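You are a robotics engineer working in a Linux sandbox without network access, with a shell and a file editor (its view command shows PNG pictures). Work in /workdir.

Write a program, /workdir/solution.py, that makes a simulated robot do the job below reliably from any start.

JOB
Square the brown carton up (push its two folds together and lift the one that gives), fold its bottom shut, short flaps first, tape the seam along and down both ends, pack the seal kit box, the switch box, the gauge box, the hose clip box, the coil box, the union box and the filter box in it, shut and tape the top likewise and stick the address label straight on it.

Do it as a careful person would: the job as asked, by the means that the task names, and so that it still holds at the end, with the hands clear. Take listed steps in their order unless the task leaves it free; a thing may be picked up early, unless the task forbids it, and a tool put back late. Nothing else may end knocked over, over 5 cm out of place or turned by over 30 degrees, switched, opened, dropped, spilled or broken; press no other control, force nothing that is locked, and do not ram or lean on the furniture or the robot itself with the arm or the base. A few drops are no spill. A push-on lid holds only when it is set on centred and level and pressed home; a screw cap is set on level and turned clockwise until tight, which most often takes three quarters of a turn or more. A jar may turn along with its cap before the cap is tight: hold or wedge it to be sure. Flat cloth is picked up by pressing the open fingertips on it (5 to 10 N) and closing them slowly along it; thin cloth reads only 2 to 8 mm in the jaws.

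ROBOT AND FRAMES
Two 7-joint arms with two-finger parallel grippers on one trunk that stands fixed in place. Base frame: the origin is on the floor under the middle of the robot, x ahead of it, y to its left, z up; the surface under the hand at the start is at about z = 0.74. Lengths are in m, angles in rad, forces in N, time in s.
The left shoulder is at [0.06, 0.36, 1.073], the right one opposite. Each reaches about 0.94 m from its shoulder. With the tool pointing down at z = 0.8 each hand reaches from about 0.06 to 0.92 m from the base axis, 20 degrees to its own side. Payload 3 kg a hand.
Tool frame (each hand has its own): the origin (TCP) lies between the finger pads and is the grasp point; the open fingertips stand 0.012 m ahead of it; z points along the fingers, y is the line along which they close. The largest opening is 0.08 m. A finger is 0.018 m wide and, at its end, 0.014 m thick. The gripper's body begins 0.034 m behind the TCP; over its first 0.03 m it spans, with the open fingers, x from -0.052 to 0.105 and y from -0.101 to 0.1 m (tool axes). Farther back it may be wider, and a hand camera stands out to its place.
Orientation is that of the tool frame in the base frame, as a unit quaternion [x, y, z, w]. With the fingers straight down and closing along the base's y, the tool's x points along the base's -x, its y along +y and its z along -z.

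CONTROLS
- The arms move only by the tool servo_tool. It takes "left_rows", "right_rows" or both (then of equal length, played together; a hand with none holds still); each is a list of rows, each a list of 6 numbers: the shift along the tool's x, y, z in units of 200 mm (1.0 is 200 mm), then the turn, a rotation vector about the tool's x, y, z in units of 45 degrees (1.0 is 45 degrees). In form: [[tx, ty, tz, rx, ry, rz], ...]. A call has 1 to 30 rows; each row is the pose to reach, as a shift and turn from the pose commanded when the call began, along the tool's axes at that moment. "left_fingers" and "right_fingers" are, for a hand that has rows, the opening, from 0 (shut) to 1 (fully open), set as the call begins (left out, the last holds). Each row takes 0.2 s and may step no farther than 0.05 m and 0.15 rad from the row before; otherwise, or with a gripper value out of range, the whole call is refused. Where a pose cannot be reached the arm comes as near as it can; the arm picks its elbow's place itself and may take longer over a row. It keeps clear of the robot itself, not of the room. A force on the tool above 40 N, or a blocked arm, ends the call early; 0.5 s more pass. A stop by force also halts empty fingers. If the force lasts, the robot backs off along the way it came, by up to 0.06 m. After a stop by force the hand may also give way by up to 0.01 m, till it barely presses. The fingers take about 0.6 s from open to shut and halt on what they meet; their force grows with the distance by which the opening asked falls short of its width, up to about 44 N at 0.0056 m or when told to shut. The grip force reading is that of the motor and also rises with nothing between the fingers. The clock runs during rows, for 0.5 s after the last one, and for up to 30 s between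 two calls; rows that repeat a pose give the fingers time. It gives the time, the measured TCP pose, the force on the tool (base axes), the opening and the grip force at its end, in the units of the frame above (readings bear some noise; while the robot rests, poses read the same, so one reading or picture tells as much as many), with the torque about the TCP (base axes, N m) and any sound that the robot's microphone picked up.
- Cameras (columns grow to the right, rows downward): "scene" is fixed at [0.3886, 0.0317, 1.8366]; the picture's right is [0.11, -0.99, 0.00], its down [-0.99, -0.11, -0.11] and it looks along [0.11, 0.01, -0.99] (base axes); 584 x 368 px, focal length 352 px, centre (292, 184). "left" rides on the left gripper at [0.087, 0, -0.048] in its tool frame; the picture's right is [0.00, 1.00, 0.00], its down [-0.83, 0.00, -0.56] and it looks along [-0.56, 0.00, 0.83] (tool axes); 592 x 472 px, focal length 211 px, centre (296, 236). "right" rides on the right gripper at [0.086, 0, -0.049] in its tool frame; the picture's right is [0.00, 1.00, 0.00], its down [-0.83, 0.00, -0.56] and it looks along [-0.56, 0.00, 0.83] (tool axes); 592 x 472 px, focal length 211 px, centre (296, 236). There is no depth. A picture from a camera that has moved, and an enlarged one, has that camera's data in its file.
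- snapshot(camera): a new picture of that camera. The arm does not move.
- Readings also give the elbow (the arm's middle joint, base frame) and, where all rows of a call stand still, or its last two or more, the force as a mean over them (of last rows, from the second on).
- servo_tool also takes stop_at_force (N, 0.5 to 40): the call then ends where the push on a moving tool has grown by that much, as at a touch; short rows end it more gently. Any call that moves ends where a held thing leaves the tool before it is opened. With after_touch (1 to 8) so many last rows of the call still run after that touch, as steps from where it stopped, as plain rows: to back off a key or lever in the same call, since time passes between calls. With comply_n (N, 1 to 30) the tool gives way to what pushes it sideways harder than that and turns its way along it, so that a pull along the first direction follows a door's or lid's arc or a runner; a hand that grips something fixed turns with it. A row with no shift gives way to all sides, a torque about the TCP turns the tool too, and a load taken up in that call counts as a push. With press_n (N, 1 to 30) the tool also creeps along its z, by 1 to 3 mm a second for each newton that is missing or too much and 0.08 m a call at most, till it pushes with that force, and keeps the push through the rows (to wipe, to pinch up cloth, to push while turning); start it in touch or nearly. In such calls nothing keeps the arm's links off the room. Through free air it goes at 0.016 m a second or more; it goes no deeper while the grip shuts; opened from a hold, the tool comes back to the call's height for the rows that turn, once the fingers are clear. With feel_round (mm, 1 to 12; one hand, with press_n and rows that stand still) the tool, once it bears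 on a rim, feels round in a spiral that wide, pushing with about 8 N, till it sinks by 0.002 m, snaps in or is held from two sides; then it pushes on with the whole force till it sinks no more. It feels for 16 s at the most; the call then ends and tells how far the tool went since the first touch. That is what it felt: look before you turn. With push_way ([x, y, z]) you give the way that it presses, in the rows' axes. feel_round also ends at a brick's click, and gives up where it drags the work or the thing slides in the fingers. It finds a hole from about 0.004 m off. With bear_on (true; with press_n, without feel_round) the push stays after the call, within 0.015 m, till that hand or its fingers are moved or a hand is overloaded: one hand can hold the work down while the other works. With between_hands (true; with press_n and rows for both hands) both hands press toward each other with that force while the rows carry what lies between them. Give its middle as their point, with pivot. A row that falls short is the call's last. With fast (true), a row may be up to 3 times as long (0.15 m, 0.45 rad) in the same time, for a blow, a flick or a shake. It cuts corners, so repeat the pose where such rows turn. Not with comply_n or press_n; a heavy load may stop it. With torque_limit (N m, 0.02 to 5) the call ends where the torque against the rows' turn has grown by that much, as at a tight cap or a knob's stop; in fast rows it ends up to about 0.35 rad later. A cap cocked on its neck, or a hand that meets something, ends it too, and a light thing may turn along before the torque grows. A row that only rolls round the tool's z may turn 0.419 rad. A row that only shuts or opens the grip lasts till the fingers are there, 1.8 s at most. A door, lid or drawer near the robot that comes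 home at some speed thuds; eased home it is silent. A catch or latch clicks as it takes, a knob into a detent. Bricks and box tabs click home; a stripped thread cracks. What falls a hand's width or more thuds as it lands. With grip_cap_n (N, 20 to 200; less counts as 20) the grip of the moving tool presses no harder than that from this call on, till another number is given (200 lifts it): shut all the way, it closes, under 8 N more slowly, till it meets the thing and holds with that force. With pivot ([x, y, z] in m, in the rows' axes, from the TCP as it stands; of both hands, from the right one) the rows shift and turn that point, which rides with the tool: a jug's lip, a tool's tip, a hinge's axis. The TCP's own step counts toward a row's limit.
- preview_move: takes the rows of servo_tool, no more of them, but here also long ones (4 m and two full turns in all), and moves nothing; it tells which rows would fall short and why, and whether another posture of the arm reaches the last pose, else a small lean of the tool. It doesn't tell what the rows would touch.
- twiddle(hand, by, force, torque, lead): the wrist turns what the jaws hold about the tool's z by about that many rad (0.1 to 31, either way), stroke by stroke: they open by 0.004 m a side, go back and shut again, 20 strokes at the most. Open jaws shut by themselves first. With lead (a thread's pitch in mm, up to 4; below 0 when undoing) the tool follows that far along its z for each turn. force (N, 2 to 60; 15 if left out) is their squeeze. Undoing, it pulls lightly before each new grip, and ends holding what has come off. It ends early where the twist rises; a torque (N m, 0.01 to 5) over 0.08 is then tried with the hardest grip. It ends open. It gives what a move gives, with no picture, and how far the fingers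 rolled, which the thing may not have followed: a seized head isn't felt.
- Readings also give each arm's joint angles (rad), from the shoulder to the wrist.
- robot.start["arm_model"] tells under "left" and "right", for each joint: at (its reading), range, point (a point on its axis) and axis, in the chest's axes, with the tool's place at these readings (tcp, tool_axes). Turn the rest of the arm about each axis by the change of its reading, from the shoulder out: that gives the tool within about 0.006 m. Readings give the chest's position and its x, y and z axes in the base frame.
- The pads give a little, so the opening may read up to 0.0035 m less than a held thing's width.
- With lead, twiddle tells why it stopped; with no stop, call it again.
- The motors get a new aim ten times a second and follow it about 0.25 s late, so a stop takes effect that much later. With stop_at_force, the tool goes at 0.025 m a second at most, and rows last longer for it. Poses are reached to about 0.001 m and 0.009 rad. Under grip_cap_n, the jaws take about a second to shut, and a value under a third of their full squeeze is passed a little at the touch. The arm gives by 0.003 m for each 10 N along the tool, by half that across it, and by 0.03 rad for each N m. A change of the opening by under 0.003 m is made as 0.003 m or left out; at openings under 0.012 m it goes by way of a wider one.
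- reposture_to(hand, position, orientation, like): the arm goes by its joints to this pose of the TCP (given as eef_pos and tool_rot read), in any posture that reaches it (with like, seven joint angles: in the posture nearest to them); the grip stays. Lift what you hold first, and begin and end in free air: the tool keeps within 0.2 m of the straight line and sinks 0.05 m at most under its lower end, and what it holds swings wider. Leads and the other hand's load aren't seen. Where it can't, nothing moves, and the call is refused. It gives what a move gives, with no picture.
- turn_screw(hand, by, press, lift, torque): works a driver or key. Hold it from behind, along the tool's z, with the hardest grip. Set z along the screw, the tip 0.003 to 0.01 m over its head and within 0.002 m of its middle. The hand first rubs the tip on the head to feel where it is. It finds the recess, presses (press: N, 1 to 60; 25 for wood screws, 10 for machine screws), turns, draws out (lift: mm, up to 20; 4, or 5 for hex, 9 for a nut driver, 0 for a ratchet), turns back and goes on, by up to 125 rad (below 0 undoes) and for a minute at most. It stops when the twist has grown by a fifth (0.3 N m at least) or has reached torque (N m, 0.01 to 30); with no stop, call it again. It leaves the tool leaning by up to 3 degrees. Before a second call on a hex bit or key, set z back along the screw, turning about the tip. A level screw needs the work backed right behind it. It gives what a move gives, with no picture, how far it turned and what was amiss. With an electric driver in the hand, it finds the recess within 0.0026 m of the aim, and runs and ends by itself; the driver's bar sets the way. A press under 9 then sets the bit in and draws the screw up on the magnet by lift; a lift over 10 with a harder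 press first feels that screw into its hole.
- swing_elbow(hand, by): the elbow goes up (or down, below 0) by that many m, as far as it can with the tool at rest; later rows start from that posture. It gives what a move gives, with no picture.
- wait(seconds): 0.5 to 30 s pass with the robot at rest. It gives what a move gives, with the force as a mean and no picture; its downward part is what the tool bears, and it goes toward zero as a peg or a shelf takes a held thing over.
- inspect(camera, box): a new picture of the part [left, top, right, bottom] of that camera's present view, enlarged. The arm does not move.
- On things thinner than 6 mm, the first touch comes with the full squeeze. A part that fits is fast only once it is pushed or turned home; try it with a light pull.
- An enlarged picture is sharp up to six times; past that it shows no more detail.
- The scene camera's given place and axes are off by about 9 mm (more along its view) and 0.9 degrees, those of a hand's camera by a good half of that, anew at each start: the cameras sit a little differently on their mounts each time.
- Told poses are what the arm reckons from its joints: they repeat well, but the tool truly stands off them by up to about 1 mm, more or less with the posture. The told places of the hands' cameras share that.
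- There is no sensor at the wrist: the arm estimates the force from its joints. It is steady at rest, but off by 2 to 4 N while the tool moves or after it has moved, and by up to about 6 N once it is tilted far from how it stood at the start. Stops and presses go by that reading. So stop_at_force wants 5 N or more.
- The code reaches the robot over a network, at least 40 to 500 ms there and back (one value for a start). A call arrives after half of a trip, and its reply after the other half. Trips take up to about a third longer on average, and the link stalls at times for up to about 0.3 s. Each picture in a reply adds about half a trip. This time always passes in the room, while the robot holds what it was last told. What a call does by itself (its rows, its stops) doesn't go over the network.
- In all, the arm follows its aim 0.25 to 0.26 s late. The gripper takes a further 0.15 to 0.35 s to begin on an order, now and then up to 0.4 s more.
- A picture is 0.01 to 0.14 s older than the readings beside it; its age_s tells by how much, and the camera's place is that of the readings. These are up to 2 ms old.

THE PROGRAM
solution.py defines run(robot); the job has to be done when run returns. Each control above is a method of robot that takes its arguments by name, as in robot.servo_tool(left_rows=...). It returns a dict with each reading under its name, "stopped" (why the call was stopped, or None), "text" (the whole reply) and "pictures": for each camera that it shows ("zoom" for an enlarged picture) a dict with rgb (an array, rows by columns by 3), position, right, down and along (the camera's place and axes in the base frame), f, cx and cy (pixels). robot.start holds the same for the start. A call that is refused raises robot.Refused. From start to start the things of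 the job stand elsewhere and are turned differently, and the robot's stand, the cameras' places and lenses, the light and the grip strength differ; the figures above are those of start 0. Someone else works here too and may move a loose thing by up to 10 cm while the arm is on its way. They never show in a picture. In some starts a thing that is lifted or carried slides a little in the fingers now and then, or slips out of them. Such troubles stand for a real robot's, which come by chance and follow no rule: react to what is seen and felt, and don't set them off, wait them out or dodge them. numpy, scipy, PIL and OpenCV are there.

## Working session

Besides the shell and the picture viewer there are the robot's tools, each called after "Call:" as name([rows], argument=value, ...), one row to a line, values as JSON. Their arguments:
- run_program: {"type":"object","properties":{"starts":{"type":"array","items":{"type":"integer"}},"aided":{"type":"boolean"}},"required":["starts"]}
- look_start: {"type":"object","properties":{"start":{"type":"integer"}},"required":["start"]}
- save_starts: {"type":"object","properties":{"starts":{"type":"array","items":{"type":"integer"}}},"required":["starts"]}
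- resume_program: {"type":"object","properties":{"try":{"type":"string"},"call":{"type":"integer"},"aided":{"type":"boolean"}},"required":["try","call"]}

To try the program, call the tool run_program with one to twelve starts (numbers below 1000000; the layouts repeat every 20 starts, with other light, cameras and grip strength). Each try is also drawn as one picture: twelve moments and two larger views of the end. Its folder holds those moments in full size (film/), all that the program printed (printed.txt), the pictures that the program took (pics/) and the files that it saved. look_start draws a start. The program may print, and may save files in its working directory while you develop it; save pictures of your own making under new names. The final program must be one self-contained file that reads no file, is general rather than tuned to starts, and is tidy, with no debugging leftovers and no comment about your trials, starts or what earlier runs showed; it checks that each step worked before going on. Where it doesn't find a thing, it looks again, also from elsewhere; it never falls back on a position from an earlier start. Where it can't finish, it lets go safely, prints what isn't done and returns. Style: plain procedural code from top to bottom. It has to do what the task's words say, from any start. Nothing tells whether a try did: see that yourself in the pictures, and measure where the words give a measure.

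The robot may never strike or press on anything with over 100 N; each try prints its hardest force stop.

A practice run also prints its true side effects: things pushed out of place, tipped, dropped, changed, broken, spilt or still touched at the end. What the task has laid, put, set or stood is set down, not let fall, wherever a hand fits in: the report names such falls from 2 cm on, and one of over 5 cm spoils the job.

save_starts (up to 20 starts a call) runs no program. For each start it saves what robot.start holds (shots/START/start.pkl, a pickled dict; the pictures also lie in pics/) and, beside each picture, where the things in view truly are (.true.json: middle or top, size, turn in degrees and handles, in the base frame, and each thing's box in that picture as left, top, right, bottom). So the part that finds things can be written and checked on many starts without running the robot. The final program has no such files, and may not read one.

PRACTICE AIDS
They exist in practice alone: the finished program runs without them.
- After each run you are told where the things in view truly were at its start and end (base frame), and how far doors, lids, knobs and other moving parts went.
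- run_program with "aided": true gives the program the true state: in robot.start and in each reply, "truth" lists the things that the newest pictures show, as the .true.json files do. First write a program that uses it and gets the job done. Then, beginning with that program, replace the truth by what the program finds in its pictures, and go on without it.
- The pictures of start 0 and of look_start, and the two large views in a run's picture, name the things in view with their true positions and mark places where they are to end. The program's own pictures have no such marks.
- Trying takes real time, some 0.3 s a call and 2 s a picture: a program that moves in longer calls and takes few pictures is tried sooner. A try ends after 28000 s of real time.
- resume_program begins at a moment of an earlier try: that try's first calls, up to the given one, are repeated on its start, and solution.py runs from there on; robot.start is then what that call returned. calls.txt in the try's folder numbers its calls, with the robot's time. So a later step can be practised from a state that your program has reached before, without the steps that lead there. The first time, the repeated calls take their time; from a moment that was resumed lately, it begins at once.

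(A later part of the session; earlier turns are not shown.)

View /workdir/tmp/m.png

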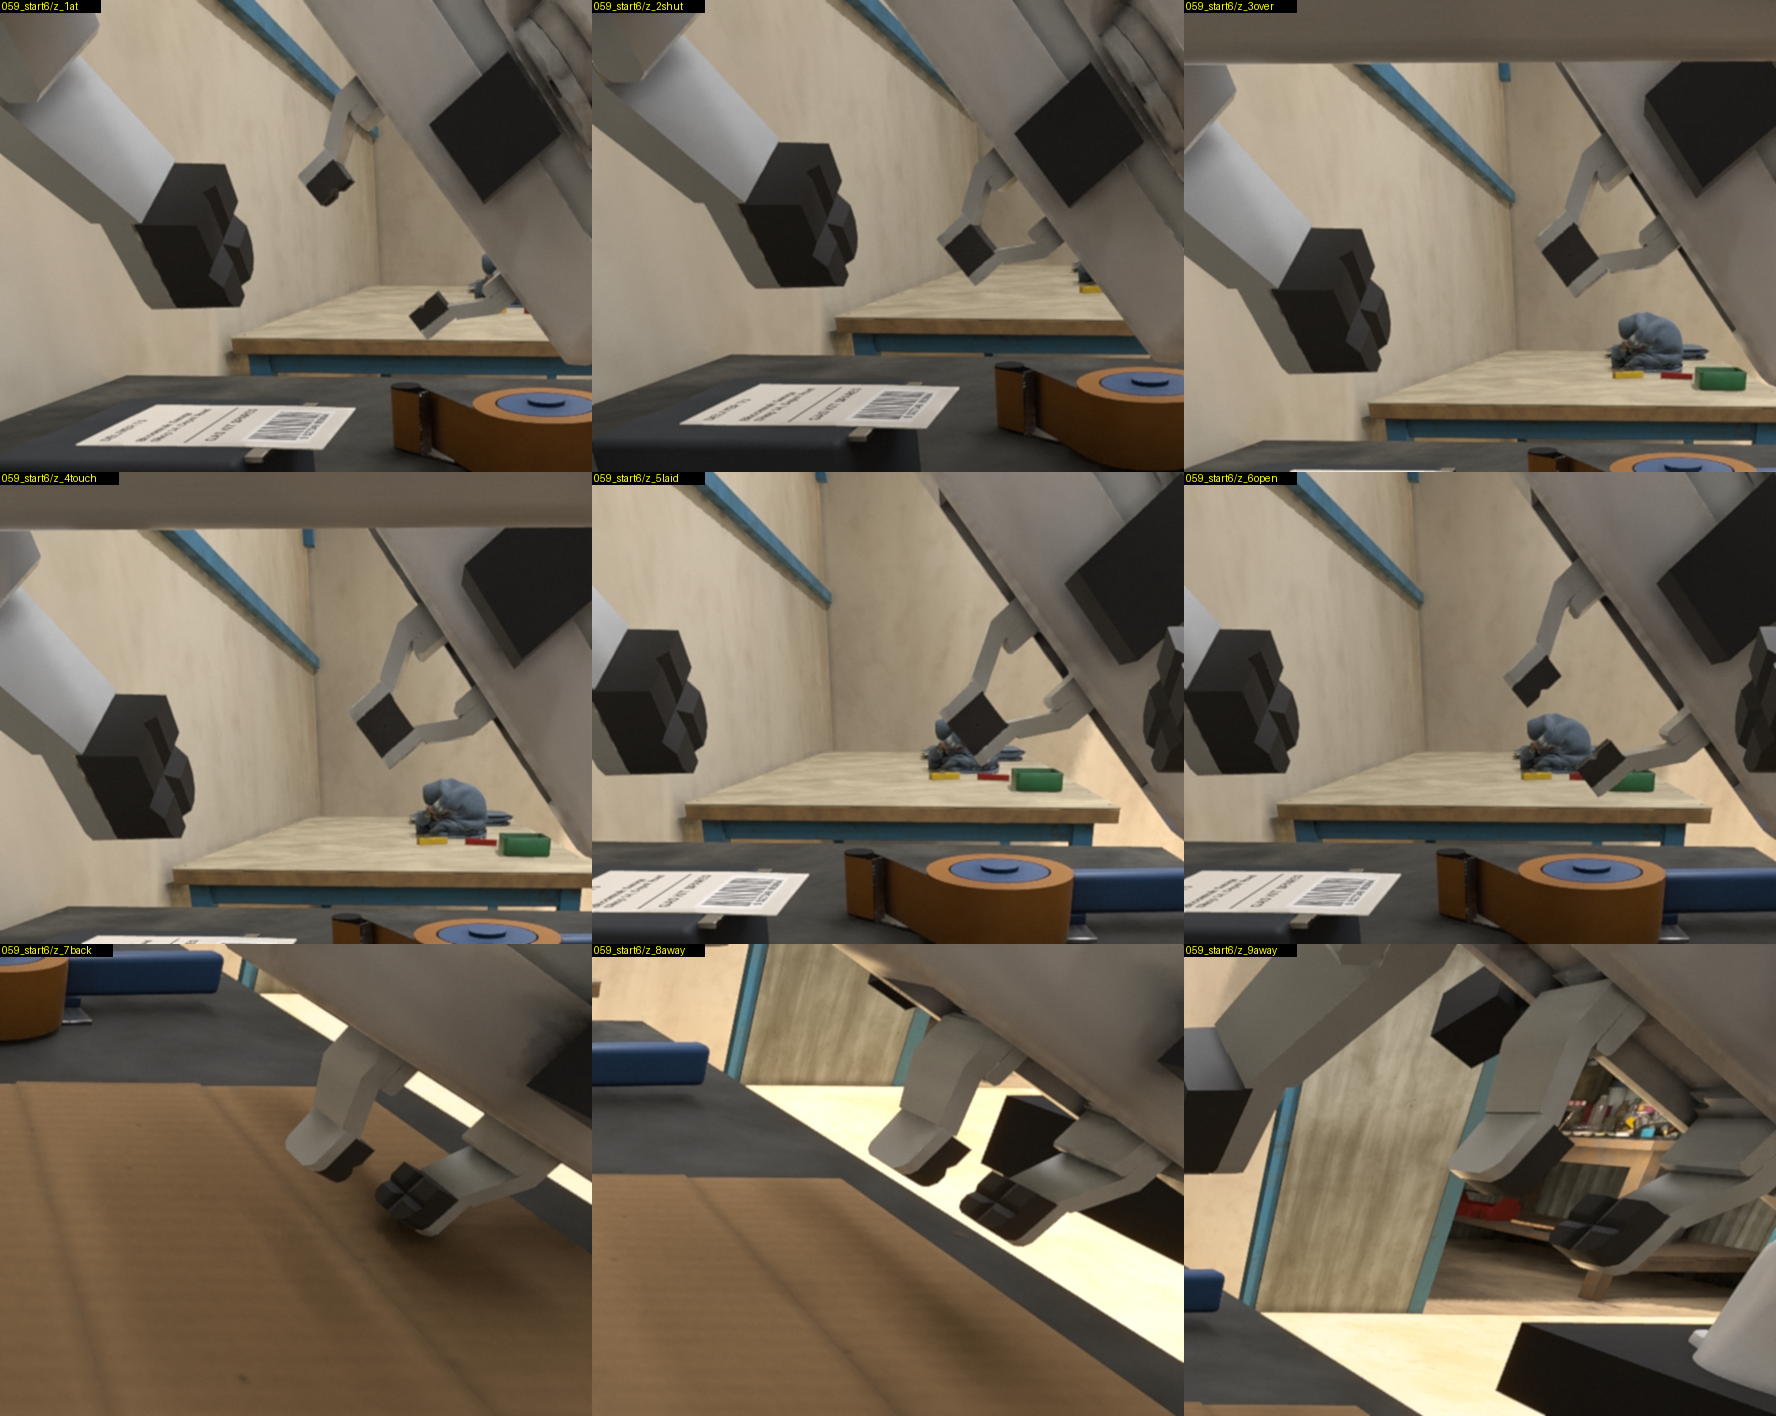

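```bash
cd /workdir; ls; ls dev
```

```text
dev
pics
runs
shots
solution.py
start0
tmp
grid.py
kin.py
kinlib.py
layouts.py
lib0.py
loc.py
mk.sh
mont.py
off.py
p1.py
p10.py
p11.py
p12.py
p13.py
p14.py
p15.py
p16.py
p17.py
p18.py
p19.py
p2.py
p20.py
p21.py
p3.py
p4.py
p5.py
p6.py
p7.py
p8.py
p9.py
steps.py
tri.py
```

```bash
cd /workdir; cat dev/lib0.py dev/kinlib.py dev/mk.sh
```

```text
import numpy as np, cv2, json, pickle, time
from scipy.spatial.transform import Rotation as Rot
from PIL import Image

A = np.array
def unit(v):
    v = A(v, float); return v / np.linalg.norm(v)
def rot(axis, deg):
    return Rot.from_rotvec(unit(axis) * np.radians(deg)).as_matrix()
def frame(z, y):
    z = unit(z); y = A(y, float); y = unit(y - z * (y @ z))
    return np.column_stack([np.cross(y, z), y, z])
DOWN = frame([0, 0, -1], [0, 1, 0])
S = {}
def note(r):
    S['r'] = r
    return r
def pose(h):
    r = S['r']
    return A(r[h + '_eef_pos'], float), Rot.from_quat(r[h + '_tool_rot']).as_matrix()
def begin(robot):
    S['robot'] = robot; note(robot.start)
    S['cmd'] = {h: pose(h) for h in ('left', 'right')}
def interp(p0, R0, p1, R1, n):
    w = Rot.from_matrix(R0.T @ R1).as_rotvec()
    return [(p0 + (p1 - p0) * k / n, R0 @ Rot.from_rotvec(w * k / n).as_matrix()) for k in range(1, n + 1)]
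def play(paths, fingers=None, **kw):
    n = max(len(v) for v in paths.values())
    paths = {h: list(v) + [v[-1]] * (n - len(v)) for h, v in paths.items()}
    fine = {h: [] for h in paths}; last = dict(S['cmd'])
    for k in range(n):
        m = 1
        for h in paths:
            (p0, R0), (p, R) = last[h], paths[h][k]
            m = max(m, int(np.ceil(np.linalg.norm(p - p0) / 0.048)), int(np.ceil(np.linalg.norm(Rot.from_matrix(R0.T @ R).as_rotvec()) / 0.145)))
        for h in paths:
            fine[h] += interp(*last[h], *paths[h][k], m); last[h] = paths[h][k]
    paths = fine
    n = max(len(v) for v in paths.values())
    for i in range(0, n, 30):
        args = dict(kw)
        for h, path in paths.items():
            path = path + [path[-1]] * (n - len(path))
            p0, R0 = S['cmd'][h]
            part = path[i:i + 30]
            args[h + '_rows'] = [list(map(float, np.r_[R0.T @ (p - p0) / 0.2, Rot.from_matrix(R0.T @ R).as_rotvec() / (np.pi / 4)])) for p, R in part]
            if fingers and h in fingers and i == 0:
                args[h + '_fingers'] = float(fingers[h] / 0.08)
        r = note(S['robot'].servo_tool(**args))
        for h, path in paths.items():
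            want = (path + [path[-1]] * (n - len(path)))[i:i + 30][-1]
            p, R = pose(h)
            err = np.linalg.norm(p - want[0]); ang = np.linalg.norm(Rot.from_matrix(R.T @ want[1]).as_rotvec())
            if r['stopped'] or err > 0.015 or ang > 0.08:
                S['cmd'][h] = (p, R)
                print('  off', h, (r['stopped'] or '')[:75], np.round(p - want[0], 4), round(ang, 3), r[h+'_joint angles'])
            else:
                S['cmd'][h] = want
        if r['stopped']: break
    return r
def move(goals, fingers=None, step=0.04, turn=0.13, **kw):
    n = 1
    G = {}
    for h, (p, R) in goals.items():
        p0, R0 = S['cmd'][h]
        p = p0 if p is None else A(p, float); R = R0 if R is None else R
        G[h] = (p, R)
        n = max(n, int(np.ceil(np.linalg.norm(p - p0) / step)), int(np.ceil(np.linalg.norm(Rot.from_matrix(R0.T @ R).as_rotvec()) / turn)))
    return play({h: interp(*S['cmd'][h], *G[h], n) for h in G}, fingers, **kw)
def go(h, p=None, R=None, w=None, **kw):
    return move({h: (p, R)}, None if w is None else {h: w}, **kw)
def repost(h, p, R, like=None):
    kw = {} if like is None else dict(like=[float(x) for x in like])
    r = note(S['robot'].reposture_to(hand=h, position=[float(x) for x in p], orientation=[float(x) for x in Rot.from_matrix(R).as_quat()], **kw))
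    S['cmd'][h] = pose(h)
    return r
def snap(cam, name=None):
    r = S['robot'].snapshot(camera=cam)
    pic = r['pictures'][cam]
    if name:
        Image.fromarray(pic['rgb']).save(name + '.png'); pickle.dump(dict(pic=pic, truth=r.get('truth')), open(name + '.pkl', 'wb'))
    return pic
def zoom(cam, box, name):
    r = S['robot'].inspect(camera=cam, box=[int(x) for x in box])
    pic = r['pictures']['zoom']
    Image.fromarray(pic['rgb']).save(name + '.png'); pickle.dump(dict(pic=pic, truth=r.get('truth')), open(name + '.pkl', 'wb'))
    return pic
def project(pic, P):
    d = A(P, float) - pic['position']
    z = d @ pic['along']
    return np.stack([pic['cx'] + pic['f'] * (d @ pic['right']) / z, pic['cy'] + pic['f'] * (d @ pic['down']) / z], -1)
def zoom_at(cam, pic, P, half, name):
    u, v = project(pic, P); H, W = pic['rgb'].shape[:2]
    return zoom(cam, [max(0, u - half), max(0, v - half * .8), min(W, u + half), min(H, v + half * .8)], name)
def show(tag=''):
    r = S['r']
    print(tag, 't=%.1f' % r['t'], 'stop:', r['stopped'])
    for h in ('left', 'right'):
        print('   ', h, r[h + '_eef_pos'], 'F', r[h + '_ft_force'], 'T', r[h + '_wrist_torque'], 'w', r[h + '_gripper_width'], 'g', r[h + '_grasp_force'], 'q', r[h + '_joint angles'])
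CAMP = A([0.0865, 0, -0.0485]); CAMA = unit([-0.56, 0, 0.83])
def look_pose(target, along, dist, yaxis):
    """tool pose whose camera looks along `along` at target from dist; tool y ~ yaxis"""
    Fw = frame(along, yaxis); Fc = frame(CAMA, [0, 1, 0])
    R = Fw @ Fc.T
    return A(target, float) - unit(along) * dist - R @ CAMP, R
def truth(r=None):
    r = r or S['r']
    return {t['name']: t for t in (r.get('truth') or [])}
def carton_state(tag='', r=None):
    T = truth(r)
    c = T.get('brown carton')
    s = ' '.join(''.join(w[0] for w in n.split()[2:]) + '=%.1f' % t['now'] for n, t in sorted(T.items()) if 'now' in t)
    print(tag, 'carton', c and (c['centre'], c['yaw'], c['tilt']), s)
def brief(tag=''):
    r = S['r']
    print(tag, 't=%.1f' % r['t'], 'STOP' if r['stopped'] else '', 'L', r['left_eef_pos'], r['left_ft_force'], 'R', r['right_eef_pos'], r['right_ft_force'], [v for k, v in r.items() if 'sound' in k] or '')
sin=lambda a:np.sin(np.radians(a)); cos=lambda a:np.cos(np.radians(a))
def gunpose(roller,t,theta,n=A([0,0,1.]),ug=0.055):
    t=unit(t)
    u=-(t*cos(theta)+n*sin(theta)); v=-t*sin(theta)+n*cos(theta); w=np.cross(u,v)
    return A(roller)-(0.2327-ug)*u+0.0364*v, np.column_stack([-u,v,-w])
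def hb(h,tag=''):
    r=S['r']; print(tag,'t=%.1f'%r['t'],(r['stopped'] or '')[:60],r[h+'_eef_pos'],'F',r[h+'_ft_force'],'T',r[h+'_wrist_torque'],'w',r[h+'_gripper_width'],'g',r[h+'_grasp_force'],[v for k, v in r.items() if 'sound' in k] or '')
def tprint(*names):
    for n,t in truth().items():
        if any(k in n for k in names): print('   ',{k:v for k,v in t.items() if k not in('box',)})
def cs(tag=''):
    r=S['r']; T=truth(); c=T.get('brown carton')
    s=' '.join(''.join(w[0] for w in n.split()[2:]) + '=%.0f' % t['now'] for n, t in sorted(T.items()) if 'now' in t)
    print(tag,'t=%.0f'%r['t'],'STOP' if r['stopped'] else '','L',r['left_ft_force'],'R',r['right_ft_force'],c and (c['centre'],c['yaw'],c['tilt']),s,[v for k, v in r.items() if 'sound' in k] or '')
def fx(z,x):
    z=unit(z); return frame(z,np.cross(z,A(x,float)))
def rod(a,t):
    K=A([[0,-a[2],a[1]],[a[2],0,-a[0]],[-a[1],a[0],0]]); return np.eye(3)+np.sin(t)*K+(1-np.cos(t))*K@K
ARM={}
def load_arms(start):
    chest=A(start['chest position'])
    for h,m in start['arm_model'].items():
        ax=A(m['axis']); ax=ax/np.linalg.norm(ax,axis=1)[:,None]
        ARM[h]=(A(m['at']),A(m['range']),A(m['point'])+chest,ax,A(m['tcp'])+chest,Rot.from_matrix(A(m['tool_axes']).T).as_matrix())
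def fk(h,q):
    at,rng,pt,ax,tcp,T=ARM[h]
    R=np.eye(3); t=np.zeros(3); P=[];W=[]
    for i in range(7):
        P.append(R@pt[i]+t); W.append(R@ax[i])
        Ri=rod(ax[i],q[i]-at[i]); t=t+R@(pt[i]-Ri@pt[i]); R=R@Ri
    p=R@tcp+t; P=A(P);W=A(W)
    return p,R@T,np.vstack([np.cross(W,p-P).T,W.T]),P
def ik(h,p,R,q0,it=60,pull=0.15):
    rng=ARM[h][1]; q=A(q0,float); mid=rng.mean(1); half=(rng[:,1]-rng[:,0])/2
    for k in range(it):
        pc,Rc,J,_=fk(h,q)
        e=np.r_[p-pc,0.3*Rot.from_matrix(R@Rc.T).as_rotvec()]; J=J*A([1,1,1,.3,.3,.3])[:,None]
        Ji=J.T@np.linalg.inv(J@J.T+1e-4*np.eye(6))
        dq=Ji@e
        if k<it-6: dq=dq-(np.eye(7)-Ji@J)@(pull*(3*((q-mid)/half)**5+q*A([0,0,1,0,0,0,0])))
        dq*=min(1,0.3/(np.abs(dq).max()+1e-9))
        q=np.clip(q+dq,rng[:,0],rng[:,1])
    pc,Rc,J,_=fk(h,q)
    return q,np.linalg.norm(p-pc)+0.3*np.linalg.norm(Rot.from_matrix(R@Rc.T).as_rotvec())
def margin(h,q):
    rng=ARM[h][1]; return float(np.minimum(q-rng[:,0],rng[:,1]-q).min())
def postures(h,p,R):
    out=[]
    for q5 in (0,1.5,-1.5):
        for q7 in (-2.5,-0.8,1.0):
            q,e=ik(h,A(p),R,[0.3,0.3,0,2,q5,1.2,q7])
            if e<0.002 and not any(np.abs(q-o).max()<0.3 for o in out): out.append(q)
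    return sorted(out,key=lambda q:-min(margin(h,q),0.5)+0.1*abs(q[2])+0.05*abs(q[4]))
def follow(h,q,poses,n=10):
    out=[]
    for p,R in poses:
        p0,R0,_,_=fk(h,q); worst=0; m=9
        for pk,Rk in interp(p0,R0,A(p),R,n):
            q,e=ik(h,pk,Rk,q,it=10); worst=max(worst,e); m=min(m,margin(h,q))
        out.append((q.copy(),worst,m))
    return out
def jump(h,p,R):
    qs=postures(h,p,R)
    print('  jump',h,np.round(p,3),[np.round(q,2).tolist() for q in qs[:1]])
    return repost(h,p,R,qs[0] if qs else None)
cd /workdir; cat dev/lib0.py dev/kinlib.py dev/steps.py dev/loc.py dev/$1.py > solution.py
```

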